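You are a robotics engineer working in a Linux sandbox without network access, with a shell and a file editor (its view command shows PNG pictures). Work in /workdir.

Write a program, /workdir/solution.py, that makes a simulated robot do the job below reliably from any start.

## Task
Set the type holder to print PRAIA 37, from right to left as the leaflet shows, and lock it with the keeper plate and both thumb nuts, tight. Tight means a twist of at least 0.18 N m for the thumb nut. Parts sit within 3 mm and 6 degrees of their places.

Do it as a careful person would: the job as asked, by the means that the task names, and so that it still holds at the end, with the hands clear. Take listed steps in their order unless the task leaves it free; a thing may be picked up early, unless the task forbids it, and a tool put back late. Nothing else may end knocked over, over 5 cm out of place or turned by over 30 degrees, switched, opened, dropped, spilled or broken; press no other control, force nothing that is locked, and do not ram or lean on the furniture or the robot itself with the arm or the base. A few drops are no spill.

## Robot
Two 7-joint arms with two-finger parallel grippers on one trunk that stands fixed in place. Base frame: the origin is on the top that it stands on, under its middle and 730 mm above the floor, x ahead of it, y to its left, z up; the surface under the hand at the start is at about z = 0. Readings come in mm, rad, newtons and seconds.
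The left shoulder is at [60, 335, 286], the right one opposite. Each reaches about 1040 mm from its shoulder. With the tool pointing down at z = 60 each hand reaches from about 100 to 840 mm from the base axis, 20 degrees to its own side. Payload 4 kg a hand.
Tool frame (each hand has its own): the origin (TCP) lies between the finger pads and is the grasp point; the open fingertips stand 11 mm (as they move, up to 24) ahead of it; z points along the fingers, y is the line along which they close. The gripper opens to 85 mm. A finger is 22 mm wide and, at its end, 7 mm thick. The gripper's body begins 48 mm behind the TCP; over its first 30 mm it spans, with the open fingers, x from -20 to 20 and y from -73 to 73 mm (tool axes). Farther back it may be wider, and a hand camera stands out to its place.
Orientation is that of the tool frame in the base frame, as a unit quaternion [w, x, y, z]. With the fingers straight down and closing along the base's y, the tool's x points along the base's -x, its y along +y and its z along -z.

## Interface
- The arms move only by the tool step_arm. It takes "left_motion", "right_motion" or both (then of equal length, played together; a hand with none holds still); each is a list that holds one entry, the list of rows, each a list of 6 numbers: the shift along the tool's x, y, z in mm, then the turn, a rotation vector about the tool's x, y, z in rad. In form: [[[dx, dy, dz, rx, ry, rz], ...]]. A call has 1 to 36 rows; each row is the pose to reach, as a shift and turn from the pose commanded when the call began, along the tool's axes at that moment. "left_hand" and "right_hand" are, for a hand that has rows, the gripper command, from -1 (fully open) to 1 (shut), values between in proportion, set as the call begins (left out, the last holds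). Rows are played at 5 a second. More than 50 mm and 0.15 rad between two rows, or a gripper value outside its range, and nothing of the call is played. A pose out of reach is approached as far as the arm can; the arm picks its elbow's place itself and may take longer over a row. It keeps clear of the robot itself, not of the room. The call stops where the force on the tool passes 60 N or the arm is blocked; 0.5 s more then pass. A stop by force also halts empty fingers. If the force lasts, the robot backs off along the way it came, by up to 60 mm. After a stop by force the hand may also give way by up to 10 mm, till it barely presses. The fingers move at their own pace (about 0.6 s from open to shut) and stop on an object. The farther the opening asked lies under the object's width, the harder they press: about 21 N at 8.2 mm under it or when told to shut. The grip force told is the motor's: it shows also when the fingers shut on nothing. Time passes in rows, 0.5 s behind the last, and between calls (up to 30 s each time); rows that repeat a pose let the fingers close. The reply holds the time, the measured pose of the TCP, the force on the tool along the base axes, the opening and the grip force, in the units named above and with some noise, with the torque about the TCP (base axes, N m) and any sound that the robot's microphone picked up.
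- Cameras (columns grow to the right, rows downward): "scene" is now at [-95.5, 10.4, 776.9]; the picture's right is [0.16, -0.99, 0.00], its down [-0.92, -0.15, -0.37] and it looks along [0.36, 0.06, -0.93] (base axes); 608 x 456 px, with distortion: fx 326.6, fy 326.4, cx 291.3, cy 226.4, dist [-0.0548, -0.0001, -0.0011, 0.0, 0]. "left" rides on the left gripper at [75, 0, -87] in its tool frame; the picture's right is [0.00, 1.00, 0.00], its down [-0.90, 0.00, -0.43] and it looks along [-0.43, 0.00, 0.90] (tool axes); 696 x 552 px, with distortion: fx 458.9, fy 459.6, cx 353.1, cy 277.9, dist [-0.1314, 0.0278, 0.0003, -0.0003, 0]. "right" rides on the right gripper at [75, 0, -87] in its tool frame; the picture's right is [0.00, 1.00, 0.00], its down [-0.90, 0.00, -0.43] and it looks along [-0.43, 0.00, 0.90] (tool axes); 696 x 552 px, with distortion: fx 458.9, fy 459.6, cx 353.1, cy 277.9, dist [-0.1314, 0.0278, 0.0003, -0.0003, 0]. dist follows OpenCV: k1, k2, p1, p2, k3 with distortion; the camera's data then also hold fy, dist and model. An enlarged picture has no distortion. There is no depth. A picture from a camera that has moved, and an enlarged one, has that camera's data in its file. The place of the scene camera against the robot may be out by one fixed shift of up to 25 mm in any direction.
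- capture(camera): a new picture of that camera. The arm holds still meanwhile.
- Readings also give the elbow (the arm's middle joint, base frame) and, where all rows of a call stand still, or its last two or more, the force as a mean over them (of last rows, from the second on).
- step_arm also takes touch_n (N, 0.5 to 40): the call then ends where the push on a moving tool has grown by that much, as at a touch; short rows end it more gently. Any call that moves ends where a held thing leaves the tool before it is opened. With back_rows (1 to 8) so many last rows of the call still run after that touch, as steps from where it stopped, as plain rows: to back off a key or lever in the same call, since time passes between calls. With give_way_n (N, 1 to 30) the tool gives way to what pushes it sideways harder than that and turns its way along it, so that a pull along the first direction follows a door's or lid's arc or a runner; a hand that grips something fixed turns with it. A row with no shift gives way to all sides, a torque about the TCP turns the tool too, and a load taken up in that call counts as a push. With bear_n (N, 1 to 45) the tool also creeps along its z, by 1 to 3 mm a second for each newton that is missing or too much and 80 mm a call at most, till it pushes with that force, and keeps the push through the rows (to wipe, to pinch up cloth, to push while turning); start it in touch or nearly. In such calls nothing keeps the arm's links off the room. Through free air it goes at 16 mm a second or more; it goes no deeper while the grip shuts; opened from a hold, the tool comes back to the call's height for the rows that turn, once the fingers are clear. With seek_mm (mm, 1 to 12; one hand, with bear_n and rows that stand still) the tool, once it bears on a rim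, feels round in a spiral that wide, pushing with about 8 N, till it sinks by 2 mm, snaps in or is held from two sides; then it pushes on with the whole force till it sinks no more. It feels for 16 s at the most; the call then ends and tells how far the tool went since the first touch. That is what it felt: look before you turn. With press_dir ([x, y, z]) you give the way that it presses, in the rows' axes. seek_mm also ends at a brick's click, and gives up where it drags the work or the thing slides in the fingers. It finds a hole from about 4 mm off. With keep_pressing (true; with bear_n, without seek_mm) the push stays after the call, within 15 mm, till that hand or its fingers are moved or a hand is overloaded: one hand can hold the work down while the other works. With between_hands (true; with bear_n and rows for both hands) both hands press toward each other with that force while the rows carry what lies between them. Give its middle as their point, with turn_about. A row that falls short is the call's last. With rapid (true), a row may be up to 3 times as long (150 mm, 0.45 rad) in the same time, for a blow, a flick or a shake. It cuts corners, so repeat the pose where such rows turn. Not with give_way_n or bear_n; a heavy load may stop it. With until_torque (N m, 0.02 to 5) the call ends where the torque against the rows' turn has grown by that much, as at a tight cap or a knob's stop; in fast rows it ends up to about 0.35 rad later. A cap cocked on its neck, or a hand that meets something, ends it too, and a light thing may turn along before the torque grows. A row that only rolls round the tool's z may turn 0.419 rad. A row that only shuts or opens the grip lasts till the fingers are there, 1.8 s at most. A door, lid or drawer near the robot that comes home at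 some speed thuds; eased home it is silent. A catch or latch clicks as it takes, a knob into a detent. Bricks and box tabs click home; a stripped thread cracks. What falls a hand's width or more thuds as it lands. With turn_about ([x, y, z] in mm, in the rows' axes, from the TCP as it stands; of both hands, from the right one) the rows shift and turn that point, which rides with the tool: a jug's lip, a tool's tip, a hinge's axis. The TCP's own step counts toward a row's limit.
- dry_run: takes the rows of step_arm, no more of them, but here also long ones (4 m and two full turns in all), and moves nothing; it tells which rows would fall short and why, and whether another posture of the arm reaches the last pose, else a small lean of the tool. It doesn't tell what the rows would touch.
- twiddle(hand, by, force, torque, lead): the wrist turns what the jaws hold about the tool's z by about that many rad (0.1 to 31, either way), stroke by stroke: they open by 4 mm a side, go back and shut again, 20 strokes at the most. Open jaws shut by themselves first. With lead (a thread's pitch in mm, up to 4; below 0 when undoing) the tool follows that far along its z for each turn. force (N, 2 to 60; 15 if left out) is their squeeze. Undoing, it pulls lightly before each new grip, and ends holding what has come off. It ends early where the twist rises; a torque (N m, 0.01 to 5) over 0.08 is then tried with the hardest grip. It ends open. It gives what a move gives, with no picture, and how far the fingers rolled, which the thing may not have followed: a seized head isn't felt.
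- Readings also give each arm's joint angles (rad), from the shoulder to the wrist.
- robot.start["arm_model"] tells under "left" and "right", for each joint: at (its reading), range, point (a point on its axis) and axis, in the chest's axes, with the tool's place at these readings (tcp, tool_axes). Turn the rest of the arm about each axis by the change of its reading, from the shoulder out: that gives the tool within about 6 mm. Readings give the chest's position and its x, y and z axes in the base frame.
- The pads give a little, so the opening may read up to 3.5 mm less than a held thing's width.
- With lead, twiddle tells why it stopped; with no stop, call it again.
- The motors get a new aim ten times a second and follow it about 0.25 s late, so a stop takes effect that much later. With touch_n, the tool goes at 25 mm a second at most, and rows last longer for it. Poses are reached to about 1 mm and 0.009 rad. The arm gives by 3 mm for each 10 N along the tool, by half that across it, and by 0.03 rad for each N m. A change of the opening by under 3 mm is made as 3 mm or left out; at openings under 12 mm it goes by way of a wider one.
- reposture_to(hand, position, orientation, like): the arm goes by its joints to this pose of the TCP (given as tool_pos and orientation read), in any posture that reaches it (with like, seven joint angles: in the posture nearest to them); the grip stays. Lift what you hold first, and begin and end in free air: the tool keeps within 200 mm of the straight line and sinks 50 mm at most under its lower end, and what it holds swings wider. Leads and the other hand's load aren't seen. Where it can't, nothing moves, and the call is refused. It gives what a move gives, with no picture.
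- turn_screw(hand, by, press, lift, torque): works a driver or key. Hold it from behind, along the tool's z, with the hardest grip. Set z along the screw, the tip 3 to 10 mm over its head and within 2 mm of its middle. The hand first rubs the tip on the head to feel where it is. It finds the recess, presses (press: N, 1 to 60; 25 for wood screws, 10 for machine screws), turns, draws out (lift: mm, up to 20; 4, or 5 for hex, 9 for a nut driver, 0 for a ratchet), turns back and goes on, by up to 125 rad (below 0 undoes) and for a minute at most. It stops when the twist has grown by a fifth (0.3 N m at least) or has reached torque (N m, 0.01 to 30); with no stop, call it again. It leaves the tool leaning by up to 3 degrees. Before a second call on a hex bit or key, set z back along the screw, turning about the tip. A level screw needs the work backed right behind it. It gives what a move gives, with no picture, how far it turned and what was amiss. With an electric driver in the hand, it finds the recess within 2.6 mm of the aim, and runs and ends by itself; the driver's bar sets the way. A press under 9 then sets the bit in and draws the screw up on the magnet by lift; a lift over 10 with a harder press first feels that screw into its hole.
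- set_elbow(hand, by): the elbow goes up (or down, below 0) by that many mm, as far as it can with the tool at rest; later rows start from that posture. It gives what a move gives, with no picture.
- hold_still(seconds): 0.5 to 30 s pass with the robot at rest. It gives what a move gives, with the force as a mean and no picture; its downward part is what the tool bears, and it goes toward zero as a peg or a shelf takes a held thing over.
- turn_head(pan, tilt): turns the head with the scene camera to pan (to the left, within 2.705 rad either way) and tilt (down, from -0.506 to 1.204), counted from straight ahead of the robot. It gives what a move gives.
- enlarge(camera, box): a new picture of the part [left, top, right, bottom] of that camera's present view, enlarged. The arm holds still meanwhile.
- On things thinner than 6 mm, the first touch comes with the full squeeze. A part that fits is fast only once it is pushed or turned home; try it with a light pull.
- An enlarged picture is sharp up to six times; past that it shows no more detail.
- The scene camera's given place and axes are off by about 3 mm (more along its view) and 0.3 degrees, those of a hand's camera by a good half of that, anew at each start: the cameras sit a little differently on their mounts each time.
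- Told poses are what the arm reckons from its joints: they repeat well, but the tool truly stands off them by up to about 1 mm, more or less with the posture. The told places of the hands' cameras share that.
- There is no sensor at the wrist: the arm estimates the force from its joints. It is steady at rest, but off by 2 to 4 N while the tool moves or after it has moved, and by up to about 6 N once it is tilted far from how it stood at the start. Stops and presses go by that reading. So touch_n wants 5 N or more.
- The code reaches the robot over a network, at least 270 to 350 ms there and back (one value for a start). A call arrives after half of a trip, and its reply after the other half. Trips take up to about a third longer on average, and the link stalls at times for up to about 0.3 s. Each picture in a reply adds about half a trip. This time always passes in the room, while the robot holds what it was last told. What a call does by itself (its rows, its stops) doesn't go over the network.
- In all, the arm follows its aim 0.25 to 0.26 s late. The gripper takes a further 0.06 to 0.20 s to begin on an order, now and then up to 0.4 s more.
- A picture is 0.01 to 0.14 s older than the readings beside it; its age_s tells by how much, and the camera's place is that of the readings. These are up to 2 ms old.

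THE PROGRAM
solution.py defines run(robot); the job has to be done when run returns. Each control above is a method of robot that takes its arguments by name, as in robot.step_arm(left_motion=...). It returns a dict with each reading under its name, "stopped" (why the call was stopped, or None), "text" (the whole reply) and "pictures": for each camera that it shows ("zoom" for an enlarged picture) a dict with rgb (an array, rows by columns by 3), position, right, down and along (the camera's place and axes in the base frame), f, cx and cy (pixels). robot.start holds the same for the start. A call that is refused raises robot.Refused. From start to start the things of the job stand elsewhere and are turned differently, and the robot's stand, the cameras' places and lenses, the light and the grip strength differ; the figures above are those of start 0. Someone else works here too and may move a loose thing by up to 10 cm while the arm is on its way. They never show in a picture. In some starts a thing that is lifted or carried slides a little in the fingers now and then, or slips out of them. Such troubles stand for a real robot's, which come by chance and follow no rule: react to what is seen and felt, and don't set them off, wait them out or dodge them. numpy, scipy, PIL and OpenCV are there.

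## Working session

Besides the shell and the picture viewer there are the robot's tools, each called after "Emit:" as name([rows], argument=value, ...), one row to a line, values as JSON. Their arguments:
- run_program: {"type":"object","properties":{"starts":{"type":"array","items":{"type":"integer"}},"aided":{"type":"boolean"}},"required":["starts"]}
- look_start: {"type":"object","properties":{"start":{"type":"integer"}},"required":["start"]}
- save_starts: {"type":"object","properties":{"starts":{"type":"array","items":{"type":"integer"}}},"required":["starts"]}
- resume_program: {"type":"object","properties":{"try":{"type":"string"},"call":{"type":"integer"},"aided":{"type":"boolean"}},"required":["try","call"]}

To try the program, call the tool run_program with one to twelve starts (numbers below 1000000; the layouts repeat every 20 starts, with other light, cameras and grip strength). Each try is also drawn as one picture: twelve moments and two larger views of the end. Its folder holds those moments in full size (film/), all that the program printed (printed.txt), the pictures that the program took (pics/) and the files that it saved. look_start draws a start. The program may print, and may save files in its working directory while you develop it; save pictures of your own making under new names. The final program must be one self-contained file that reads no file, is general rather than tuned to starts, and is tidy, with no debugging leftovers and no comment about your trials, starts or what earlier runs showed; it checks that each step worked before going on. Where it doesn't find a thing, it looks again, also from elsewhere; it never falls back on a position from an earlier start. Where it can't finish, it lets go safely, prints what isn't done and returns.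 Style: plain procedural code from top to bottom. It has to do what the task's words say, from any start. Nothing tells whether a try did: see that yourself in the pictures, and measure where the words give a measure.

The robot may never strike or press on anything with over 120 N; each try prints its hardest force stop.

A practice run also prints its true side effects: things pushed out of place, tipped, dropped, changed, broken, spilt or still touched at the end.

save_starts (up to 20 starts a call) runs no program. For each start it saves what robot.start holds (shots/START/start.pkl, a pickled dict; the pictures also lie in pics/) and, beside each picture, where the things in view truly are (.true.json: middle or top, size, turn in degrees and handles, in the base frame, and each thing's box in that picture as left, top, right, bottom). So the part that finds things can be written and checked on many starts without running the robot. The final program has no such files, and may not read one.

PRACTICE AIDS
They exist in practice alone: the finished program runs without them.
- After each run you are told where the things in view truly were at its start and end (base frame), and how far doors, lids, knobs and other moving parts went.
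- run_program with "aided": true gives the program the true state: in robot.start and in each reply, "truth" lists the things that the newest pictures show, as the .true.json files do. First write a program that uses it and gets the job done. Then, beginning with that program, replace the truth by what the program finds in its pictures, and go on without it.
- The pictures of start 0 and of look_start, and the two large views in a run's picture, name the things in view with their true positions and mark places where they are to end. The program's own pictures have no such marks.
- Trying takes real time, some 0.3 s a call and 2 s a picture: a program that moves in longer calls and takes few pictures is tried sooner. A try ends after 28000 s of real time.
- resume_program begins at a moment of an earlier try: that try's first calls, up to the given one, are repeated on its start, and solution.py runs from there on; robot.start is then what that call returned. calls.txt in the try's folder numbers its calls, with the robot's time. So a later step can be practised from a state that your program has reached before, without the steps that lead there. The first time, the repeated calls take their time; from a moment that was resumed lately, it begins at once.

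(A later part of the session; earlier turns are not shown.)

```bash
cd /workdir/dev; cat src/5_grasp.py src/6_job.py
```

```text
# ---------------------------------------------------------------------------------------------
# Choosing a grip and picking a part up
# ---------------------------------------------------------------------------------------------

def grip(width, lowest, heading, along=0.0, lean=0.0):
    """A grip across a width, with the fingertips that high over the part's underside.

    Its "hold" is the tool's pose in the part's frame.
    """
    height = lowest + 6 * np.cos(lean) + 11 * abs(np.sin(lean))
    hold = frame(along, 0, height, heading) @ DOWN @ rigid(ANY, (0, lean, 0)) @ frame(z=6 - fingertip(width))
    return {"hold": hold, "width": width, "opening": width + 9, "lean": lean}


def setting_grips(name, beside=False):
    """The grips with which a part can be set. The fingers must not overlap a slug's neighbour."""
    if name == "plate":
        return [grip(2 * PLATE_Y, 1.5, heading) for heading in (0, np.pi)]
    if name == "nut":
        return [grip(2 * NUT_RADIUS, 10.5, heading) for heading in np.arange(10) * np.pi / 5]
    along = WIDTHS[name] / 2 - 12.3 if beside else 0.0
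    return [grip(2 * BODY_Y, FOOT_TOP + 3, heading, along) for heading in (0, np.pi)]


def moving_grips(name):
    """The grips, also leaning ones, with which a part can be moved to a better place."""
    leans = (0, 0.15, -0.15, 0.3, -0.3, 0.45, -0.45)
    if name == "plate":
        return [grip(2 * PLATE_Y, 1.5, heading, along, lean)
                for heading in (0, np.pi) for along in (0, 12, -12) for lean in leans[:3]]
    if name == "nut":
        return [grip(2 * NUT_RADIUS, NUT_COLLAR, k * np.pi / 5, 0, lean) for k in range(10) for lean in leans]
    return [grip(WIDTHS[name] if k % 2 else 2 * BODY_Y, FOOT_TOP + 2, k * np.pi / 2, 0, lean)
            for k in range(4) for lean in leans]


def viewpoint(name, tool):
    """From where the hand looks at a part that it is about to grip, or has let go."""
    return tool @ (frame(x=-25, z=-85) if name == "plate" else frame(x=-20, z=-48))


def grip_cost(hand, name, tool, opening, tree):
    """The lower the better, for ease of reach and room round the hand; infinite where it can't be."""
    cost = max(strain(hand, tool), strain(hand, viewpoint(name, tool)))
    if cost == np.inf:
        return cost
    points = apply(tool, hand_points(opening))
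    room = clearance(tree, points, 12.0)
    return cost + (12 - room) / 4 if room > 3.2 and points[:, 2].min() > 0.5 else np.inf


def pick_options(w, thing, pose, grips, tree):
    """The ways to pick a part up from a pose, best first."""
    options = []
    for hand, choice in product(SIDES, grips):
        tool = pose @ choice["hold"]
        cost = grip_cost(hand, thing["name"], tool, choice["opening"], tree)
        cost += 2 * abs(choice["lean"]) + 0.5 * (hand not in w["working"])
        cost += sum(penalty for h, failed, penalty in w["failures"]
                    if h == hand and apart(failed, tool) < 8 and norm(rotvec_of(inv(failed) @ tool)) < 0.12)
        if cost < 9:
            options.append({**choice, "hand": hand, "tool": tool, "cost": cost, "thing": thing})
    return sorted(options, key=lambda option: option["cost"])


def plan_direct(w, thing, pose, place, grips, tree):
    """The best way to take a part from a pose straight to its place in the holder, or None."""
    plans = []
    for option, twin in product(pick_options(w, thing, pose, grips, tree), twins(thing["name"])):
        tool = w["holder"]["pose"] @ place @ twin @ option["hold"]
        cost = option["cost"] + strain(option["hand"], tool)
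        if thing["name"] == "nut":
            cost += abs(polar(option["hand"], tool)[3])
        if cost < np.inf:
            plans.append({**option, "cost": cost, "place": place @ twin})
    return min(plans, key=lambda plan: plan["cost"], default=None)


def free_spot(w, thing, hand, hold, opening, place, grips):
    """A pose on the bare table where a part held so can be put down and then be gripped well."""
    tree = obstacles(w, thing)
    spots = w["table"][::7]
    spots = spots[(spots[:, 0] > 140) & (spots[:, 0] < 460) & (abs(spots[:, 1]) < 260)]
    merit = np.minimum(tree.query(spots)[0], 90) - 0.08 * norm(spots - thing["pose"][:3, 3], axis=1)
    yaws = yaw_of(thing["pose"]) + np.radians(sorted(range(-180, 180, 30), key=abs))
    for enough, spot, yaw in product((0.8, 3), spots[np.argsort(-merit)[:80:2]], yaws):
        pose = frame(*spot[:2], 0, yaw)
        if (grip_cost(hand, thing["name"], pose @ hold, opening, tree) < enough
                and clearance(tree, apply(pose, points_of(thing["name"])), 12.0) >= 12):
            onward = plan_direct(w, thing, pose, place, grips, tree)
            if onward and onward["cost"] < enough + 0.8:
                return pose
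    return None


def plan_pick(w, name, place, grips):
    """How to pick up a loose part: for its place if that can be done, else for a free spot."""
    things = [thing for thing in w["things"] if thing["name"] == name and thing["state"] == "loose"]
    plans = [plan_direct(w, thing, thing["pose"], place, grips, obstacles(w, thing)) for thing in things]
    if any(plans):
        return min(filter(None, plans), key=lambda plan: plan["cost"])
    for thing in things:
        for option in pick_options(w, thing, thing["pose"], moving_grips(name), obstacles(w, thing))[:6]:
            if free_spot(w, thing, option["hand"], option["hold"], option["opening"], place, grips) is not None:
                return {**option, "place": None}
    return None


def look_at(w, hand, thing, radius=12):
    """Measure a standing part with the hand camera; None if it isn't where it was thought to be."""
    name, pic = thing["name"], capture(w, hand)
    if name != "plate":
        pic = enlarge(w, pic, apply(thing["pose"], 16 * UP), radius + 16)
    return measure(pic, name, thing["pose"], radius, STANDING, covers=set_covers(w, thing))


def holding(w, plan):
    return -4.5 < w["now"][plan["hand"] + "_opening"] - plan["width"] < 2.5


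def pick(w, plan):
    """Look at the part from close by, grip it and lift it; true if it is in the fingers."""
    hand, thing = plan["hand"], plan["thing"]
    name, view = thing["name"], viewpoint(thing["name"], plan["tool"])
    log(f"pick {name} {hand} cost {plan['cost']:.2f} lean {plan['lean']} direct {plan['place'] is not None} polar {polar(hand, plan['tool']).round(2).tolist()}")  #DBG
    take_turn(w, hand)
    if not can_reach(w, hand, route(w, hand, view) + [plan["tool"]]):
        w["failures"].append((hand, plan["tool"], np.inf))
        return False
    arrived = travel(w, hand, view, 85 if name == "plate" else plan["opening"])
    pose = look_at(w, hand, thing) if arrived else None
    if pose is None:
        w["failures"].append((hand, plan["tool"], 3))
        w["mapped"] = False
        return False
    turned = abs(wrap(yaw_of(pose) - yaw_of(thing["pose"]))) > 0.35
    thing["pose"] = levelled(pose)
    if turned:
        return False
    tool = thing["pose"] @ plan["hold"]
    over = frame(z=boxes_of(name)[0][1][2] + 8 - apply(tool, fingertip(plan["width"]) * UP)[2] + pose[2, 3]) @ tool
    if (move(w, hand, [frame(z=45) @ tool, over], 15, plan["opening"])
            and move(w, hand, [tool], 5, touch_n=8)):
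        set_jaws(w, hand, 0)
        if holding(w, plan):
            thing.update(state="held", in_hand=inv(tool_pose(w, hand)) @ thing["pose"])
            thing["in_hand"][1, 3] = 0
            rise(w, hand, 30)
            return True
        set_jaws(w, hand, plan["opening"])
    rise(w, hand, 45)
    w["failures"].append((hand, plan["tool"], 3))
    w["mapped"] = False
    return False


def check_hold(w, plan, pic):
    """Measure how the part sits in the fingers; false if it is gone or can't be made out."""
    thing = plan["thing"]
    if not holding(w, plan):
        return False
    name, guess = thing["name"], pic["tool"] @ thing["in_hand"]
    if name == "plate":
        pose, share = fit_edges(pic, name, guess, IN_FINGERS, 4.0)
        log(f"   held plate share {share:.2f}")  #DBG
    else:
        pic = enlarge(w, pic, apply(guess, 16 * UP), 24)
        pose = measure(pic, name, guess, 6, IN_FINGERS, np.radians([-4, 0, 4]))
    if pose is None:
        return False
    log(f"   in hand change {show(inv(guess) @ pose)} opening {w['now'][plan['hand'] + '_opening']}")  #DBG
    thing["in_hand"] = inv(pic["tool"]) @ pose
    return True


def let_go(w, plan, state):
    """Open the fingers and draw back to where the part can be looked at."""
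    hand, thing = plan["hand"], plan["thing"]
    thing.update(state=state, pose=levelled(tool_pose(w, hand) @ thing["in_hand"]))
    set_jaws(w, hand, plan["opening"])
    tool = w["aim"][hand]
    move(w, hand, [frame(z=30) @ tool, viewpoint(thing["name"], tool)], 15)


def put_down(w, plan, place, grips):
    """Stand the held part on a free spot of the table, to be gripped anew."""
    hand, thing = plan["hand"], plan["thing"]
    spot = free_spot(w, thing, hand, inv(thing["in_hand"]), plan["opening"], place, grips)
    spot = thing["pose"] if spot is None else spot
    log(f"put down at {show(spot)}")  #DBG
    travel(w, hand, frame(z=40) @ spot @ inv(thing["in_hand"]))
    check_hold(w, plan, capture(w, hand))
    if not holding(w, plan):
        return
    move(w, hand, [frame(z=8) @ spot @ inv(thing["in_hand"])], 10)
    move(w, hand, [frame(z=-1.2) @ spot @ inv(thing["in_hand"])], 2, free=False, touch_n=7)
    let_go(w, plan, "loose")
    thing["pose"] = spot


# ---------------------------------------------------------------------------------------------
# Setting the parts
# ---------------------------------------------------------------------------------------------

def list_steps():
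    """The parts in the leaflet's order, with their places in the holder."""
    steps = []
    for text, left, right in POCKETS:
        for k, name in enumerate(text):
            right -= WIDTHS[name]
            steps.append({"name": name, "place": frame(right + WIDTHS[name] / 2, 0, POCKET_FLOOR),
                          "grips": setting_grips(name, k > 0), "slack": right - left, "beside": k > 0})
    steps.append({"name": "plate", "place": frame(z=HOLDER_TOP), "grips": setting_grips("plate")})
    for x in (STUD_X, -STUD_X):
        steps.append({"name": "nut", "place": frame(x, 0, HOLDER_TOP + PLATE_TOP), "grips": setting_grips("nut")})
    return steps


def see_holder(w, pic, guess, spread):
    """The holder's pose in a hand camera's picture, or None if it isn't near the guess."""
    covers = set_covers(w) + [(pic["tool"] @ t["in_hand"], (np.array(low) - 2, np.array(high) + 2))
                              for t in w["things"] if t["state"] == "held" for low, high in boxes_of(t["name"])]
    pose, share = best_fit(pic, "holder", guess, spread, max(spread[0], 1.0), covers)
    log(f"   holder share {share:.2f} {show(pose)}")  #DBG
    return pose if share > 0.6 else None


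def bring_over(w, plan, lookout, hover):
    """Carry the part to hover over the holder, measuring the holder on the way and then the part.

    Gives the holder's pose, or None if the part was lost or the holder isn't where it was.
    """
    hand, thing, holder = plan["hand"], plan["thing"], w["holder"]["pose"]
    if not travel(w, hand, holder @ lookout @ inv(thing["in_hand"])):
        return None
    holder = see_holder(w, capture(w, hand), holder, STANDING)
    if holder is None:
        w["mapped"] = False
        return None
    shift_holder(w, holder)
    if not move(w, hand, [holder @ hover @ inv(thing["in_hand"])], 20):
        return None
    pic = capture(w, hand)
    if not check_hold(w, plan, pic):
        return None
    closer = see_holder(w, pic, holder, JUST_SEEN)
    return holder if closer is None else between(holder, closer, 0.5)


def guide(w, plan, holder, places, pace, **options):
    """Move the held part through poses given in the holder's frame."""
    hold = inv(plan["thing"]["in_hand"])
    done = move(w, plan["hand"], [holder @ place @ hold for place in places], pace, **options)
    log(f"      part at {show(reached(w, plan, holder))} for {show(places[-1])}")  #DBG
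    return done


def reached(w, plan, holder):
    """Where the held part is in the holder's frame, by the arm's reading."""
    return inv(holder) @ tool_pose(w, plan["hand"]) @ plan["thing"]["in_hand"]


def ease_down(w, plan, holder, target, wiggles):
    """Lower the held part to the target, wiggling it if it is caught on the way."""
    for size in (0.6, 1.0, 1.5, None):
        guide(w, plan, holder, [target], 1.5, free=False, touch_n=7)
        height = (reached(w, plan, holder) - target)[2, 3]
        if height < 1.5 or size is None or not holding(w, plan):
            break
        pressed = frame(z=max(height - 2, 0)) @ target
        guide(w, plan, holder, [pressed @ frame(*size * np.array(v)) for v in wiggles] + [pressed], 0.8, free=False)
    return holding(w, plan) and height < 1.5


def camera_side(plan):
    """Toward which end of the holder the hand camera stands when the part is set."""
    return np.sign((plan["place"] @ plan["hold"])[0, 0])


def in_place(pose, place):
    error = inv(place) @ pose
    log(f"   VERIFY {show(error)}")  #DBG
    return norm(error[:2, 3]) < 2.2 and abs(error[2, 3]) < 1.5 and norm(rotvec_of(error)) < 0.06


def verify(w, plan, holder):
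    """Look whether the part that was let go sits in its place."""
    thing = plan["thing"]
    thing["pose"] = holder @ plan["place"]
    pose = look_at(w, plan["hand"], thing, 5)
    thing["pose"] = w["holder"]["pose"] @ plan["place"]
    return pose is not None and in_place(pose, holder @ plan["place"])


def set_slug(w, plan, slack):
    """Lower a slug into the pocket, which has that much room to spare, and slide it up to the right."""
    place = plan["place"]
    aside = frame(x=-4) @ place
    lookout = frame(x=30 * camera_side(plan) - place[0, 3], z=42) @ place
    holder = bring_over(w, plan, lookout, frame(z=32) @ aside)
    if holder is None:
        return False
    rim = HOLDER_TOP - POCKET_FLOOR
    entry = frame(x=-min(slack / 2, 2.0)) @ place
    way_down = [frame(z=29) @ aside, frame(z=rim + 3) @ aside, frame(z=rim + 2) @ entry]
    if not (guide(w, plan, holder, way_down, 5, touch_n=8)
            and ease_down(w, plan, holder, frame(z=0.3) @ entry, [(0, 1), (-0.5, -1), (0.5, 0)])):
        return False
    if slack > 4:
        guide(w, plan, holder, [frame(x=0.5, z=0.2) @ place], 1.0, free=False)
    let_go(w, plan, "set")
    return verify(w, plan, holder)


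def set_plate(w, plan):
    place = plan["place"]
    holder = bring_over(w, plan, frame(30 * camera_side(plan), -50, 42) @ place, frame(z=32) @ place)
    wiggles = [(0, 1), (1, 0), (0, -1), (-1, 0), (0, 0, 0, 0.012), (0, 0, 0, -0.012)]
    if not (holder is not None
            and guide(w, plan, holder, [frame(z=STUD_TOP - HOLDER_TOP + 2.5) @ place], 3, touch_n=8)
            and ease_down(w, plan, holder, place, wiggles)):
        return False
    let_go(w, plan, "set")
    return verify(w, plan, holder)


def nut_height(w, hand, seat, guess):
    """How high a nut on its stud stands over its seat, or None if it isn't seen there."""
    pic = enlarge(w, capture(w, hand), apply(seat, (guess + 12) * UP), 24)
    fits = [fit_edges(pic, "nut", seat @ frame(z=height, yaw=turn), ON_STUD, 1.5)
            for height in {guess, 1, 3, 5} for turn in (-0.21, 0, 0.21)]
    pose, share = max(fits, key=lambda fit: fit[1])
    log(f"   nut {show(inv(seat) @ pose)} share {share:.2f}")  #DBG
    return (pose - seat)[2, 3] if share > 0.6 and apart(pose, seat) < 2 else None


def tighten(w, plan, seat):
    """Run a nut down its thread; true once it sits on the plate and has taken the twist."""
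    hand, height, twist = plan["hand"], THREAD, FIRM_TWIST
    for _ in range(8):
        turn = min(max(height, 0) / PITCH * 2 * np.pi + 3, 15)
        reply = w["robot"].twiddle(hand=hand, by=float(turn), force=20, torque=twist, lead=PITCH)
        w["now"].update(reply)
        w["aim"][hand] = tool_pose(w, hand)
        log_move(w, hand, [w["aim"][hand]], {"twiddle": turn, "t": twist}, reply)  #DBG
        if reply[hand + "_opening"] < plan["opening"] - 3:
            set_jaws(w, hand, plan["opening"])
        was_down = height < 0.8
        height = nut_height(w, hand, seat, max(height - reply["fingers rolled"] / (2 * np.pi) * PITCH, 0))
        if height is None:
            return False
        if height < 0.8 and "torque asked for" in (reply["stopped"] or ""):
            return True
        if was_down:
            twist = LEAST_TWIST
        nut = frame(*seat[:3, 3] + height * UP, yaw_of(w["aim"][hand] @ inv(plan["hold"])))
        move(w, hand, [nut @ plan["hold"]], 2)
    return False


def set_nut(w, plan):
    place = plan["place"]
    back = frame(*-25 * (place @ plan["hold"])[:2, 0], 30)
    holder = bring_over(w, plan, back @ place, frame(z=24) @ place)
    if not (holder is not None
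            and guide(w, plan, holder, [frame(z=STUD_TOP + 2.5 - place[2, 3]) @ place], 3, touch_n=8)
            and ease_down(w, plan, holder, frame(z=THREAD - 0.5) @ place, [(0, 1), (1, 0), (0, -1), (-1, 0)])):
        return False
    tight = tighten(w, plan, holder @ place)
    let_go(w, plan, "set")
    plan["thing"]["pose"] = w["holder"]["pose"] @ place
    return tight


def set_part(w, plan, step):
    if step["name"] == "plate":
        return set_plate(w, plan)
    if step["name"] == "nut":
        return set_nut(w, plan)
    return set_slug(w, plan, step["slack"])


def install(w, step):
    for _ in range(12):
        checkpoint(w)  #DBG
        if not w["mapped"]:
            w["mapped"] = survey(w)
        plan = plan_pick(w, step["name"], step["place"], step["grips"])
        if plan is None:
            return False
        elif plan["hand"] not in w["calibrated"]:
            w["mapped"] = calibrate(w, plan["hand"])
        elif pick(w, plan):
            if plan["place"] is not None and set_part(w, plan, step):
                return True
            if plan["thing"]["state"] == "held" and holding(w, plan):
                if plan["place"] is not None:
                    rise(w, plan["hand"], 35)
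                put_down(w, plan, step["place"], step["grips"])
            if plan["thing"]["state"] != "loose":
                log("LOST")  #DBG
                plan["thing"]["state"] = "loose"
                rise(w, plan["hand"], 40)
                capture(w, plan["hand"])
                w["mapped"] = False
    return False


def run(robot):
    holder = {"name": "holder", "pose": frame(), "state": "set"}
    w = {"robot": robot, "now": dict(robot.start), "holder": holder, "things": [holder], "failures": [],
         "clutter": robot_points(), "working": set(SIDES), "calibrated": set(), "mapped": False,
         "correction": {camera: np.eye(4) for camera in ("scene", *SIDES)}, "mounts": {hand: [] for hand in SIDES}}
    w["aim"] = {hand: tool_pose(w, hand) for hand in SIDES}
    w = restore(w)  #DBG
    robot.turn_head(pan=0.0, tilt=1.1)
    steps = list_steps()
    for step in steps[sum(thing["state"] == "set" for thing in w["things"]) - 1:]:
        if not install(w, step):
            print("Not done:", step["name"])
            break
    for hand in SIDES:
        park(w, hand)
    summary(w)  #DBG
```

```bash
cd /workdir; ls runs; ls dev; cat dev/vt.py dev/cases.py dev/t8.py dev/t3.py; ls runs/014_start3 runs/014_start3/pics | head -150
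```

```text
002_start1
003_start0
004_start0
005_start0
006_start0
007_start0
008_start0
009_start0
010_start0
011_start0
012_start0
013_start0
014_start1
014_start2
014_start3
014_start4
014_start5
014_start6
014_start7
014_start8
a.png
b.png
base.py
build.sh
bundle.py
cases.py
col.py
ed.py
edge.py
m0.png
m1.png
m2.png
m3.png
m4.png
map_0.png
mont.py
ortho.py
resume.sh
scale.py
src
t1.py
t2.py
t3.py
t4.py
t5.py
t6.py
t7.py
t8.py
tab.py
vt.py
x1.py
x2.py
import glob,json,pickle,time
exec(''.join(open(f).read() for f in sorted(glob.glob('/workdir/dev/src/[1-9]*.py'))))
exec(open('/workdir/dev/src/dbg.py').read())
def loadraw(f):
    p=json.load(open(f+'.json'))
    p={k:(np.array(v) if isinstance(v,list) else v) for k,v in p.items()}
    p['rgb']=cv2.imread(f+'.png')[:,:,::-1].copy();return p
def mk(raw,corr=np.eye(4)): return picture({'correction':{'scene':corr}},'scene',raw)
def draw(pic,name,pose,im=None):
    if im is None: im=pic['rgb'][:,:,::-1].astype(np.uint8).copy()
    for u in project(pic,apply(pose,visible_edges(pic,name,edges_of(name),pose,())[:,:3])): cv2.circle(im,tuple(int(x*16) for x in u),16,(255,0,0),-1,cv2.LINE_AA,4)
    return im
NM={'letter p slug':'P','letter r slug':'R','letter a slug':'A','letter i slug':'I','figure three slug':'3','figure seven slug':'7','figure four slug':'4','letter l slug':'L','thumb nut':'nut','keeper plate':'plate','type holder':'holder'}
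def truth(s):
    out=[]
    for t in json.load(open(f'/workdir/shots/{s%20}/pics/000_scene.true.json'))['things']:
        if t['name'] in NM:
            T=frame(*t['centre'][:2],0,np.radians(t['yaw']))
            out.append((NM[t['name']],T@frame(y=-45.5) if 'holder' in t['name'] else T))
    return out
MOUNT=rigid((75,0,-87),rotvec_of(np.c_[[0,1,0],[-0.9,0,-0.43],[-0.43,0,0.9]]))
def mkh(f,corr=np.zeros(6),opening=20):
    pic=mk(loadraw(f),rigid(corr[:3],corr[3:6]))
    pic['tool']=pic['told']@inv(MOUNT)
    pic['covers']=[(pic['tool'],b) for b in finger_boxes(opening)+[((-20,-75,-140),(20,75,-32))]]
    return pic
import re,os
def P(s):
    v=[float(x) for x in s.replace('|',' ').split()]
    return frame(*v[:3],np.radians(v[5]))@rigid(ANY,np.radians([v[3],v[4],0]))
def cases(run):
    L=open(f'/workdir/runs/{run}/log.txt').read().split('\n')
    cal={m.group(1):eval(m.group(2)) for m in re.finditer(r'calibrated (\w+): (\[.*\])','\n'.join(L))}
    zs=[];cam=None
    for f in sorted(glob.glob(f'/workdir/runs/{run}/pics/*.png')):
        k=f[:-4].split('_')[-1]
        if k!='zoom': cam=k
        elif cam!='scene': zs.append((f[:-4],cam))
    ls=[(i,l) for i,l in enumerate(L) if re.match(r'   measure (.|nut):|   nut \[',l)]
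    assert len(ls)==len(zs),(run,len(ls),len(zs))
    for (i,l),(f,cam) in zip(ls,zs):
        m=re.search(r'measure (\w+): .* share (....) \[(.*)\] from guess \[(.*)\]',l)
        if not m: continue
        p=P(m.group(3)); g=p@inv(P(m.group(4)))
        held=p[2,3]>28
        yield dict(run=run,f=f,cal=cal[cam],name=m.group(1),share=float(m.group(2)),pose=p,guess=g,held=held,opening=float(L[i+1].split()[-1]) if 'in hand' in L[i+1] else 20 if held else 29)
import sys
exec(open('/workdir/dev/vt.py').read()); exec(open('/workdir/dev/cases.py').read())
R={}
for s in (1,2,3,4,5,6,7):
    for k,c in enumerate(cases(f'014_start{s}')):
        if s in(4,5) and k>12: break
        pic=mkh(c['f'],c['cal'],c['opening']); n=c['name']
        sc,_,p=search(pic,(n,),c['guess'],4,np.radians([-4,0,4]))[0]
        p,sh=best_fit(pic,n,p,IN_FINGERS if c['held'] else STANDING,2*search_plan(n)[1])
        d=inv(c['guess'])@p
        kind=('nut ' if n=='nut' else '')+('held' if c['held'] else 'set' if p[2,3]>8 else 'table')
        if sh<0.72 or (c['held'] and norm(d[:3,3])>1): print(c['f'][-24:],n,kind,round(sc,2),round(sh,2),c['share'],show(d))
        else: R.setdefault(kind,[]).append(np.r_[sh,d[:3,3],np.degrees(rotvec_of(d))])
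for k,v in R.items(): print(k,len(v),np.mean(v,0).round(2),np.std(v,0).round(2))
from vt import *
D=pickle.load(open('../runs/005_start0/D.pkl','rb'))
class Fake:
    start=pickle.load(open('../shots/0/start.pkl','rb'))
    def capture(s,camera): return {'pictures':{camera:D[0][2]}}
    def enlarge(s,camera,box): return {'pictures':{'zoom':D[0][2]}}
holder = {"name": "holder", "pose": frame(), "state": "set"}
w = {"robot": Fake(), "now": dict(Fake.start), "holder": holder, "things": [holder], "failures": [],"clutter": robot_points(), "working": set(), "calibrated": set(), "mapped": False,"correction": {camera: np.eye(4) for camera in ("scene", *SIDES)}, "mounts": {hand: [] for hand in SIDES}}
w["aim"] = {hand: tool_pose(w, hand) for hand in SIDES}
t0=time.time();survey(w);print(time.time()-t0,len(w['clutter']))
w['clutter']=robot_points()
for s in range(20):
    T=truth(s);w['things']=[dict(name=n,pose=p,state='set' if n=='holder' else 'loose') for n,p in T];w['holder']=w['things'][0];o=[]
    for n,x in zip(list('PRAIA37')+['plate','nut','nut'],[53,37,20,5,-11,-37,-53,0,84,-84]):
        p=plan_pick(w,n,frame(x,0,14),setting_grips(n,n not in 'P3'))
        o.append(f"{n}:{p['hand'][0]}{p['cost']:.1f}{'' if p['place'] is not None else '*%.2f'%p['lean']}" if p else n+':NONE')
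        if p: p['thing'].update(state='set',pose=w['holder']['pose']@frame(x,0,14));w['working']={p['hand']}
    print(s,*o)
print(time.time()-t0)
runs/014_start3:
calls.txt
ck_0.0.pkl
ck_100.4.pkl
ck_123.5.pkl
ck_149.1.pkl
ck_164.1.pkl
ck_215.0.pkl
ck_231.9.pkl
ck_239.9.pkl
ck_281.2.pkl
ck_334.7.pkl
ck_384.6.pkl
ck_39.9.pkl
ck_398.8.pkl
ck_65.8.pkl
film
film.png
log.txt
map_13.png
map_171.png
map_239.png
map_404.png
pics
printed.txt
solution.py

runs/014_start3/pics:
000_left.json
000_left.png
000_right.json
000_right.png
000_scene.json
000_scene.png
005_scene.json
005_scene.png
006_zoom.json
006_zoom.png
007_zoom.json
007_zoom.png
008_zoom.json
008_zoom.png
009_zoom.json
009_zoom.png
010_zoom.json
010_zoom.png
011_zoom.json
011_zoom.png
013_zoom.json
013_zoom.png
014_zoom.json
014_zoom.png
015_zoom.json
015_zoom.png
016_zoom.json
016_zoom.png
019_right.json
019_right.png
021_right.json
021_right.png
024_right.json
024_right.png
029_right.json
029_right.png
030_zoom.json
030_zoom.png
038_right.json
038_right.png
039_zoom.json
039_zoom.png
048_right.json
048_right.png
049_zoom.json
049_zoom.png
057_right.json
057_right.png
059_right.json
059_right.png
060_zoom.json
060_zoom.png
068_right.json
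068_right.png
069_zoom.json
069_zoom.png
074_left.json
074_left.png
076_left.json
076_left.png
079_left.json
079_left.png
082_left.json
082_left.png
083_zoom.json
083_zoom.png
091_left.json
091_left.png
092_zoom.json
092_zoom.png
101_left.json
101_left.png
102_zoom.json
102_zoom.png
109_left.json
109_left.png
111_left.json
111_left.png
114_scene.json
114_scene.png
115_zoom.json
115_zoom.png
116_zoom.json
116_zoom.png
117_zoom.json
117_zoom.png
118_zoom.json
118_zoom.png
119_zoom.json
119_zoom.png
120_zoom.json
120_zoom.png
121_zoom.json
121_zoom.png
122_zoom.json
122_zoom.png
123_zoom.json
123_zoom.png
124_zoom.json
124_zoom.png
128_left.json
128_left.png
129_zoom.json
129_zoom.png
137_left.json
137_left.png
139_left.json
139_left.png
140_zoom.json
140_zoom.png
147_left.json
147_left.png
148_zoom.json
148_zoom.png
151_left.json
151_left.png
152_zoom.json
152_zoom.png
160_left.json
160_left.png
163_scene.json
163_scene.png
```

```bash
cd /workdir; tail -60 runs/014_start3/printed.txt | cut -c1-260
```

```text
      > t264.0 r n5 [] at [192.2, -28.6, 65.6] err [-0.0, -0.0, -0.0] F [3.1, 1.1, -3.7] o 20.0 g 35.6 j7 -1.33  
      > t267.5 r n13 [] at [382.5, 57.5, 90.7] err [0.1, 1.5, -0.5] F [0.9, 0.8, -1.3] o 20.0 g 35.6 j7 0.141  
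      > t269.9 r n5 [] at [375.3, 10.6, 81.2] err [-0.1, 0.1, 0.1] F [3.5, 1.0, -0.8] o 20.0 g 35.3 j7 0.155  
      > t273.2 r n7 [8] at [375.2, 8.1, 58.7] err [0.2, -0.1, -0.7] F [1.7, 0.7, -0.3] o 20.0 g 35.8 j7 0.133  
      > t275.9 r n9 [7] at [375.1, 8.3, 49.9] err [0.1, 0.1, 0.2] F [1.8, 0.8, -0.6] o 20.0 g 35.7 j7 0.124  
      > t277.8 r n5 [] at [374.8, 6.3, 49.7] err [0.2, 0.5, 0.1] F [1.4, 0.9, 0.3] o 20.0 g 35.7 j7 0.126  
      > t279.2 r n2 [0.32] at [374.8, 6.4, 49.7] err [0.2, 0.6, 0.1] F [1.5, 1.5, 0.6] o 29.2 g 0.2 j7 0.119  
      > t281.2 r n6 [] at [371.4, -14.1, 98.0] err [-0.3, 0.1, 0.4] F [0.5, -0.9, -0.5] o 29.2 g 0.1 j7 0.185  
      > t285.9 r n10 [0.32] at [252.9, -145.3, 83.1] err [0.7, 0.2, -0.2] F [1.1, -0.6, 1.1] o 29.2 g 0.1 j7 -0.724  
      > t288.8 r n5 [0.32] at [272.0, -139.0, 58.0] err [0.2, 0.4, -0.5] F [0.8, -0.1, 1.2] o 29.2 g 0.1 j7 -0.731  
      > t291.1 r n7 [8] at [271.0, -140.1, 35.5] err [-0.8, -0.7, -0.3] F [0.6, 0.8, 0.7] o 29.2 g 0.1 j7 -0.764  
      > t292.6 r n2 [1.0] at [271.9, -139.9, 36.0] err [0.5, -0.2, 0.4] F [0.9, 0.6, 0.5] o 20.0 g 35.7 j7 -0.763  
      > t294.2 r n4 [] at [271.8, -140.2, 65.8] err [0.4, -0.5, 0.2] F [0.9, 0.5, -1.2] o 20.0 g 35.8 j7 -0.714  
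      > t297.8 r n13 [] at [381.6, 47.3, 90.8] err [0.6, 0.1, -0.8] F [0.9, 1.1, 0.0] o 20.0 g 35.3 j7 0.141  
      > t300.0 r n4 [] at [376.6, 16.4, 81.9] err [0.6, 0.1, 0.2] F [0.6, 2.3, -0.1] o 20.0 g 36.0 j7 0.145  
      > t303.5 r n7 [8] at [376.3, 15.4, 60.5] err [0.4, 1.0, 1.0] F [2.0, 1.4, 3.0] o 20.0 g 36.0 j7 0.119  
      > t305.5 r n9 [7] at [376.1, 15.4, 60.7] err [0.2, 1.0, 10.9] F [2.3, 1.8, 0.1] o 20.0 g 35.9 j7 0.122 STOP stopped in row 6 (right hand): the force on the tool changed by as much as was asked; the commanded pose now lies on the row's line, as far along 
      > t308.0 r n8 [] at [376.0, 14.0, 60.5] err [0.1, -0.4, 1.8] F [2.5, 0.4, 5.1] o 20.0 g 35.9 j7 0.127  
      > t309.9 r n8 [7] at [375.8, 14.0, 60.5] err [-0.1, -0.4, 10.7] F [2.4, 1.1, 2.2] o 20.0 g 35.5 j7 0.129 STOP stopped in row 5 (right hand): the force on the tool changed by as much as was asked; the commanded pose now lies on the row's line, as far alon
      > t312.8 r n10 [] at [376.2, 14.0, 60.5] err [0.3, -0.4, 2.0] F [2.3, 0.2, 5.8] o 20.0 g 35.8 j7 0.122  
      > t314.8 r n8 [7] at [376.0, 14.0, 60.6] err [0.1, -0.4, 10.8] F [2.5, 0.5, 2.7] o 20.0 g 35.4 j7 0.124 STOP stopped in row 5 (right hand): the force on the tool changed by as much as was asked; the commanded pose now lies on the row's line, as far along
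      > t318.2 r n13 [] at [376.1, 14.3, 60.5] err [0.2, -0.1, 1.9] F [3.0, 0.0, 5.9] o 20.0 g 36.2 j7 0.131  
      > t320.0 r n8 [7] at [375.8, 14.3, 60.6] err [-0.1, -0.1, 10.8] F [2.7, 0.4, 2.5] o 20.0 g 35.8 j7 0.133 STOP stopped in row 5 (right hand): the force on the tool changed by as much as was asked; the commanded pose now lies on the row's line, as far alon
      > t321.9 r n5 [] at [375.6, 14.8, 95.3] err [-0.2, 0.5, -0.3] F [1.4, 0.8, -1.2] o 20.0 g 36.0 j7 0.166  
      > t325.2 r n12 [] at [153.8, -65.6, 75.3] err [-0.3, 0.6, -0.2] F [2.0, -0.6, -2.1] o 20.0 g 35.8 j7 -1.157  
      > t328.3 r n6 [] at [153.7, -65.9, 43.5] err [-0.4, 0.3, -0.1] F [1.6, -0.5, -0.5] o 20.0 g 35.6 j7 -1.199  
      > t330.5 r n7 [7] at [154.4, -66.5, 35.8] err [0.3, -0.3, 1.4] F [2.3, -1.6, 2.9] o 20.0 g 36.5 j7 -1.204  
      > t332.4 r n2 [0.32] at [154.4, -66.6, 35.8] err [0.3, -0.4, 1.4] F [2.3, -1.2, -0.3] o 28.8 g 0.1 j7 -1.204  
      > t334.7 r n6 [] at [135.2, -72.1, 82.6] err [0.3, 0.6, 0.3] F [1.7, 1.4, -1.0] o 28.8 g 0.1 j7 -1.192  
      > t336.1 r n1 [0.32] at [135.2, -72.1, 83.5] err [0.2, 0.1, 0.2] F [1.7, 0.7, -0.7] o 28.8 g 0.0 j7 -1.178  
      > t339.2 r n5 [0.32] at [153.7, -66.8, 58.3] err [-0.0, -0.4, -0.1] F [1.1, 1.2, 0.1] o 28.8 g 0.0 j7 -1.162  
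      > t341.5 r n7 [8] at [153.8, -66.1, 35.9] err [0.1, 0.3, 0.2] F [-0.2, -0.8, 0.5] o 28.8 g 0.0 j7 -1.187  
      > t343.2 r n2 [1.0] at [153.7, -66.1, 35.8] err [-0.1, 0.2, 0.0] F [-0.4, -0.6, 0.5] o 20.0 g 35.7 j7 -1.187  
      > t344.9 r n4 [] at [153.8, -66.4, 65.6] err [0.0, -0.1, -0.2] F [0.2, -0.6, -0.3] o 20.0 g 35.9 j7 -1.15  
      > t348.2 r n12 [] at [381.2, 46.4, 90.9] err [0.3, -0.9, -0.5] F [1.2, -0.8, 0.6] o 20.0 g 36.0 j7 0.147  
      > t350.4 r n4 [] at [376.1, 16.1, 81.2] err [0.3, -0.4, -0.2] F [2.0, 2.6, 2.2] o 20.0 g 35.9 j7 0.15  
      > t353.6 r n7 [8] at [375.9, 14.7, 60.5] err [0.1, 0.7, 1.1] F [0.6, 3.8, 3.9] o 20.0 g 36.5 j7 0.133  
      > t355.4 r n9 [7] at [375.9, 14.5, 60.1] err [0.1, 0.5, 10.4] F [0.9, 3.3, 2.4] o 20.0 g 35.3 j7 0.134 STOP stopped in row 5 (right hand): the force on the tool changed by as much as was asked; the commanded pose now lies on the row's line, as far along 
      > t357.9 r n8 [] at [375.9, 14.4, 60.2] err [0.1, 0.4, 2.1] F [0.9, 4.2, 4.9] o 20.0 g 35.9 j7 0.134  
      > t359.8 r n8 [7] at [375.9, 14.3, 60.5] err [0.1, 0.3, 10.8] F [0.8, 2.7, 2.6] o 20.0 g 35.6 j7 0.134 STOP stopped in row 6 (right hand): the force on the tool changed by as much as was asked; the commanded pose now lies on the row's line, as far along 
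      > t362.7 r n10 [] at [375.9, 14.1, 60.6] err [0.1, 0.1, 2.1] F [2.0, 4.0, 4.6] o 20.0 g 35.6 j7 0.133  
      > t364.5 r n8 [7] at [375.9, 14.0, 60.6] err [0.1, -0.0, 10.9] F [0.8, 3.0, 2.6] o 20.0 g 35.8 j7 0.134 STOP stopped in row 5 (right hand): the force on the tool changed by as much as was asked; the commanded pose now lies on the row's line, as far along
      > t368.0 r n13 [] at [375.9, 13.7, 60.5] err [0.1, -0.3, 1.9] F [2.1, 2.5, 5.3] o 20.0 g 35.3 j7 0.133  
      > t369.8 r n8 [7] at [375.8, 13.7, 60.5] err [0.0, -0.3, 10.8] F [1.6, 3.1, 2.2] o 20.0 g 35.2 j7 0.136 STOP stopped in row 5 (right hand): the force on the tool changed by as much as was asked; the commanded pose now lies on the row's line, as far along
      > t371.7 r n5 [] at [375.7, 13.5, 95.4] err [-0.1, -0.2, -0.1] F [0.0, 2.0, -0.7] o 20.0 g 36.3 j7 0.169  
      > t375.0 r n12 [] at [152.9, -66.6, 75.3] err [-0.8, -0.2, -0.1] F [0.9, 1.3, -0.1] o 20.0 g 35.5 j7 -1.154  
      > t378.2 r n6 [] at [153.4, -66.3, 42.9] err [-0.3, 0.1, -0.5] F [0.4, 1.0, -1.1] o 20.0 g 35.8 j7 -1.192  
      > t380.9 r n7 [7] at [153.5, -66.3, 35.7] err [-0.2, 0.1, 1.5] F [0.5, 1.5, 0.0] o 20.0 g 35.6 j7 -1.199 STOP stopped in row 7 (right hand): the force on the tool changed by as much as was asked; the commanded pose now lies on the row's line, as far alon
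      > t382.3 r n2 [0.32] at [153.6, -66.2, 35.6] err [0.1, 0.1, -0.1] F [0.6, 1.8, -0.5] o 28.8 g 0.1 j7 -1.199  
      > t384.6 r n6 [] at [133.7, -73.1, 83.8] err [-0.5, -0.4, 0.2] F [0.0, 1.1, -2.8] o 28.8 g 0.1 j7 -1.19  
      > t386.1 r n1 [0.32] at [135.1, -72.1, 83.6] err [0.1, 0.2, 0.3] F [0.1, 0.3, -2.2] o 28.8 g 0.0 j7 -1.161  
      > t389.2 r n5 [0.32] at [153.7, -66.2, 57.6] err [-0.0, -0.1, -0.7] F [1.5, -1.5, -1.2] o 28.8 g 0.1 j7 -1.145  
      > t391.5 r n7 [8] at [154.5, -66.0, 35.3] err [0.8, 0.1, -0.3] F [2.9, 0.6, -0.4] o 28.8 g 0.2 j7 -1.166  
      > t392.9 r n2 [1.0] at [154.6, -65.8, 35.6] err [0.5, 0.2, 0.1] F [2.9, 1.0, -0.1] o 20.0 g 36.2 j7 -1.166  
      > t394.7 r n4 [] at [153.9, -66.5, 66.1] err [-0.2, -0.5, 0.6] F [1.0, 0.1, -3.1] o 20.0 g 35.7 j7 -1.131  
      > t397.0 r n12 [] at [293.2, 23.5, 82.9] err [-87.7, -24.6, -8.4] F [1.4, 1.4, -3.5] o 0.0 g 29.2 j7 -0.304 STOP stopped in row 8 (right hand): the held thing left the tool; the commanded pose is now the measured one {'stopped in row 8 (right hand)': 'th
      > t398.8 r n5 [] at [293.7, 23.6, 122.8] err [0.5, 0.1, -0.1] F [1.4, 1.1, 0.0] o 0.0 g 28.5 j7 -0.26  
      > t404.8 r n22 [] at [82.1, -639.1, 260.2] err [0.2, 0.1, 0.2] F [0.9, 1.0, -1.7] o 0.0 g 28.2 j7 0.539  
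Not done: I
set 3 picks 12 stops []
```

```bash
cd /workdir; ls runs/014_start3/pics/*.png | tail -22; cat dev/mont.py; cat runs/014_start3/log.txt | tail -30; python3 -c "
import json
for t in json.load(open('shots/3/pics/000_scene.true.json'))['things']: print({k:t[k] for k in t if k!='box'})"
```

```text
runs/014_start3/pics/222_right.png
runs/014_start3/pics/223_zoom.png
runs/014_start3/pics/231_right.png
runs/014_start3/pics/232_zoom.png
runs/014_start3/pics/238_right.png
runs/014_start3/pics/240_right.png
runs/014_start3/pics/241_zoom.png
runs/014_start3/pics/254_right.png
runs/014_start3/pics/255_zoom.png
runs/014_start3/pics/262_right.png
runs/014_start3/pics/263_zoom.png
runs/014_start3/pics/271_right.png
runs/014_start3/pics/273_scene.png
runs/014_start3/pics/274_zoom.png
runs/014_start3/pics/275_zoom.png
runs/014_start3/pics/276_zoom.png
runs/014_start3/pics/277_zoom.png
runs/014_start3/pics/278_zoom.png
runs/014_start3/pics/279_zoom.png
runs/014_start3/pics/280_zoom.png
runs/014_start3/pics/281_zoom.png
runs/014_start3/pics/282_zoom.png
import sys,cv2,numpy as np
out=sys.argv[1];cols=int(sys.argv[2]);sc=float(sys.argv[3]);fs=sys.argv[4:]
ims=[cv2.imread(f) for f in fs]
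ims=[cv2.resize(i,None,fx=sc,fy=sc,interpolation=cv2.INTER_AREA if sc<1 else cv2.INTER_CUBIC) for i in ims]
H=max(i.shape[0] for i in ims);W=max(i.shape[1] for i in ims)
rows=-(-len(ims)//cols)
M=np.zeros((rows*H,cols*W,3),np.uint8)
for k,i in enumerate(ims):
    y,x=k//cols*H,k%cols*W
    M[y:y+i.shape[0],x:x+i.shape[1]]=i
    cv2.putText(M,fs[k].split('/')[-1][:-4],(x+3,y+13),0,0.45,(0,0,255),1)
cv2.imwrite(out,M)
   measure I: I score 0.87 share 0.95 [159.71 -64.44 0.35 | -0.1 0.1 18.32] from guess [-0.41 -0.33 0.35 | -0.1 0.1 0.07]
   holder share 0.95 [376.95 23.78 -0.03 | 0.0 0.0 -98.94]
   measure I: I score 0.83 share 0.96 [376.54 23.27 45.94 | 0.1 0.1 81.02] from guess [0.48 0.27 -0.14 | -0.2 0.2 0.12]
   in hand change [0.48 0.27 -0.14 | -0.2 0.2 0.12] opening 20.0
   holder share 0.97 [377.01 23.89 0.05 | 0.0 0.0 -98.93]
      part at [2.43 0.02 25.12 | 0.0 -0.0 -179.96] for [3.15 0.00 24.00 | 0.0 0.0 180.00]
      part at [2.68 0.00 24.71 | 0.1 0.1 -179.96] for [3.15 0.00 14.30 | 0.0 0.0 180.00]
      part at [2.72 0.07 24.82 | 0.0 -0.0 -179.96] for [3.15 0.00 22.71 | 0.0 0.0 180.00]
      part at [2.82 0.08 25.12 | 0.0 -0.0 -179.96] for [3.15 0.00 14.30 | 0.0 0.0 180.00]
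      part at [2.87 0.16 25.25 | -0.1 -0.3 179.95] for [3.15 0.00 23.12 | 0.0 0.0 180.00]
      part at [3.12 0.14 25.22 | 0.0 -0.0 179.95] for [3.15 0.00 14.30 | 0.0 0.0 180.00]
      part at [3.41 0.27 25.12 | -0.2 -0.0 -179.96] for [3.15 0.00 23.22 | 0.0 0.0 180.00]
      part at [3.43 0.09 25.12 | 0.0 -0.0 179.95] for [3.15 0.00 14.30 | 0.0 0.0 180.00]
put down at [160.00 -64.00 0.00 | 0.0 0.0 18.32]
   measure I: I score 0.69 share 0.85 [159.31 -64.06 39.79 | -0.0 -0.1 18.18] from guess [0.04 -0.10 -0.12 | -0.0 0.0 0.03]
   in hand change [0.04 -0.10 -0.12 | -0.0 0.0 0.03] opening 20.0
== checkpoint 384.6
pick I right cost 0.39 lean 0.0 direct True polar [1.23, 280.26, 35.33, -1.41, 0.0, 0.0]
   measure I: I score 0.87 share 0.94 [159.72 -64.10 0.28 | -0.0 0.1 18.16] from guess [-0.29 -0.00 0.28 | -0.0 0.1 -0.17]
LOST
== checkpoint 398.8
   measure holder: holder score 0.81 share 0.96 [377.07 23.77 -0.09 | 0.1 -0.0 -98.98] from guess [0.10 -2.35 -0.09 | 0.1 -0.0 0.02]
   measure plate: plate score 0.88 share 1.00 [276.11 -1.99 -0.19 | 0.0 0.0 -89.98] from guess [-3.89 -1.99 -0.19 | 0.0 0.0 -89.98]
   spot [128. 102.] A score 0.87 share 0.94 [126.29 100.53 -0.07 | -0.2 0.0 35.98]
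   spot [ 256. -226.] 7 score 0.96 share 0.94 [254.27 -229.11 0.48 | -0.0 -0.0 -169.33]
   spot [ 224. -144.] 3 score 0.94 share 0.91 [225.67 -146.71 -0.34 | -0.0 0.1 -128.42]
   spot [402. 168.] 4 score 0.92 share 0.86 [399.69 164.70 0.23 | 0.1 -0.1 -89.74]
   spot [ 456. -230.] nut score 0.95 share 0.96 [456.72 -232.37 -0.01 | 0.0 0.0 13.47]
   spot [ 390. -226.] nut score 0.94 share 0.89 [390.63 -228.91 -0.13 | 0.0 0.0 -17.71]
   spot [ 338. -194.] L score 0.96 share 0.84 [339.08 -194.93 0.51 | -0.1 0.1 -90.11]
{'name': 'type holder', 'centre': [422.0, 17.0, 23.0], 'size': [210.0, 159.0, 46.0], 'yaw': -99.0, 'tilt': 0, 'foot_top_z': [0.0, 46.0]}
{'name': 'letter p slug', 'centre': [223.0, 184.0, 12.0], 'size': [15.0, 26.0, 24.0], 'yaw': 96.0, 'tilt': 0, 'foot_top_z': [0.0, 25.0]}
{'name': 'letter r slug', 'centre': [242.0, -315.0, 12.0], 'size': [16.0, 26.0, 24.0], 'yaw': 58.0, 'tilt': 0, 'foot_top_z': [0.0, 25.0]}
{'name': 'letter a slug', 'centre': [127.0, 101.0, 12.0], 'size': [18.0, 26.0, 24.0], 'yaw': 36.0, 'tilt': 0, 'foot_top_z': [0.0, 25.0]}
{'name': 'letter i slug', 'centre': [278.0, -137.0, 12.0], 'size': [12.0, 26.0, 24.0], 'yaw': -162.0, 'tilt': 0, 'foot_top_z': [0.0, 25.0]}
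{'name': 'letter a slug', 'centre': [195.0, -70.0, 12.0], 'size': [18.0, 26.0, 24.0], 'yaw': 174.0, 'tilt': 0, 'foot_top_z': [0.0, 25.0]}
{'name': 'figure three slug', 'centre': [226.0, -147.0, 12.0], 'size': [16.0, 26.0, 24.0], 'yaw': -128.0, 'tilt': 0, 'foot_top_z': [0.0, 25.0]}
{'name': 'figure seven slug', 'centre': [255.0, -229.0, 12.0], 'size': [14.0, 26.0, 24.0], 'yaw': -169.0, 'tilt': 0, 'foot_top_z': [0.0, 25.0]}
{'name': 'keeper plate', 'centre': [275.0, -3.0, 4.0], 'size': [198.0, 42.0, 8.0], 'yaw': -90.0, 'tilt': 0, 'foot_top_z': [0.0, 8.0]}
{'name': 'thumb nut', 'centre': [391.0, -229.0, 8.0], 'size': [28.0, 27.0, 16.0], 'yaw': 90.0, 'tilt': 0, 'foot_top_z': [0.0, 16.0]}
{'name': 'thumb nut', 'centre': [457.0, -232.0, 8.0], 'size': [28.0, 27.0, 16.0], 'yaw': -94.0, 'tilt': 0, 'foot_top_z': [0.0, 16.0]}
{'name': 'heel tip', 'centre': [360.0, -418.0, 135.0], 'size': [48.0, 52.0, 9.0], 'yaw': -90.0, 'tilt': 0, 'foot_top_z': [130.0, 140.0]}
{'name': 'heel lift', 'centre': [360.0, -418.0, 126.0], 'size': [48.0, 52.0, 8.0], 'yaw': -90.0, 'tilt': 0, 'foot_top_z': [122.0, 130.0]}
{'name': 'heel trim', 'centre': [360.0, -418.0, 118.0], 'size': [48.0, 52.0, 8.0], 'yaw': -90.0, 'tilt': 0, 'foot_top_z': [114.0, 122.0]}
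{'name': 'cracked heel block', 'centre': [360.0, -418.0, 101.0], 'size': [48.0, 52.0, 26.0], 'yaw': -90.0, 'tilt': 0, 'foot_top_z': [88.0, 114.0]}
{'name': 'lasted sandal', 'centre': [360.0, -508.0, 74.0], 'size': [241.0, 91.0, 123.0], 'yaw': -90.0, 'tilt': 0, 'foot_top_z': [12.0, 137.0]}
```

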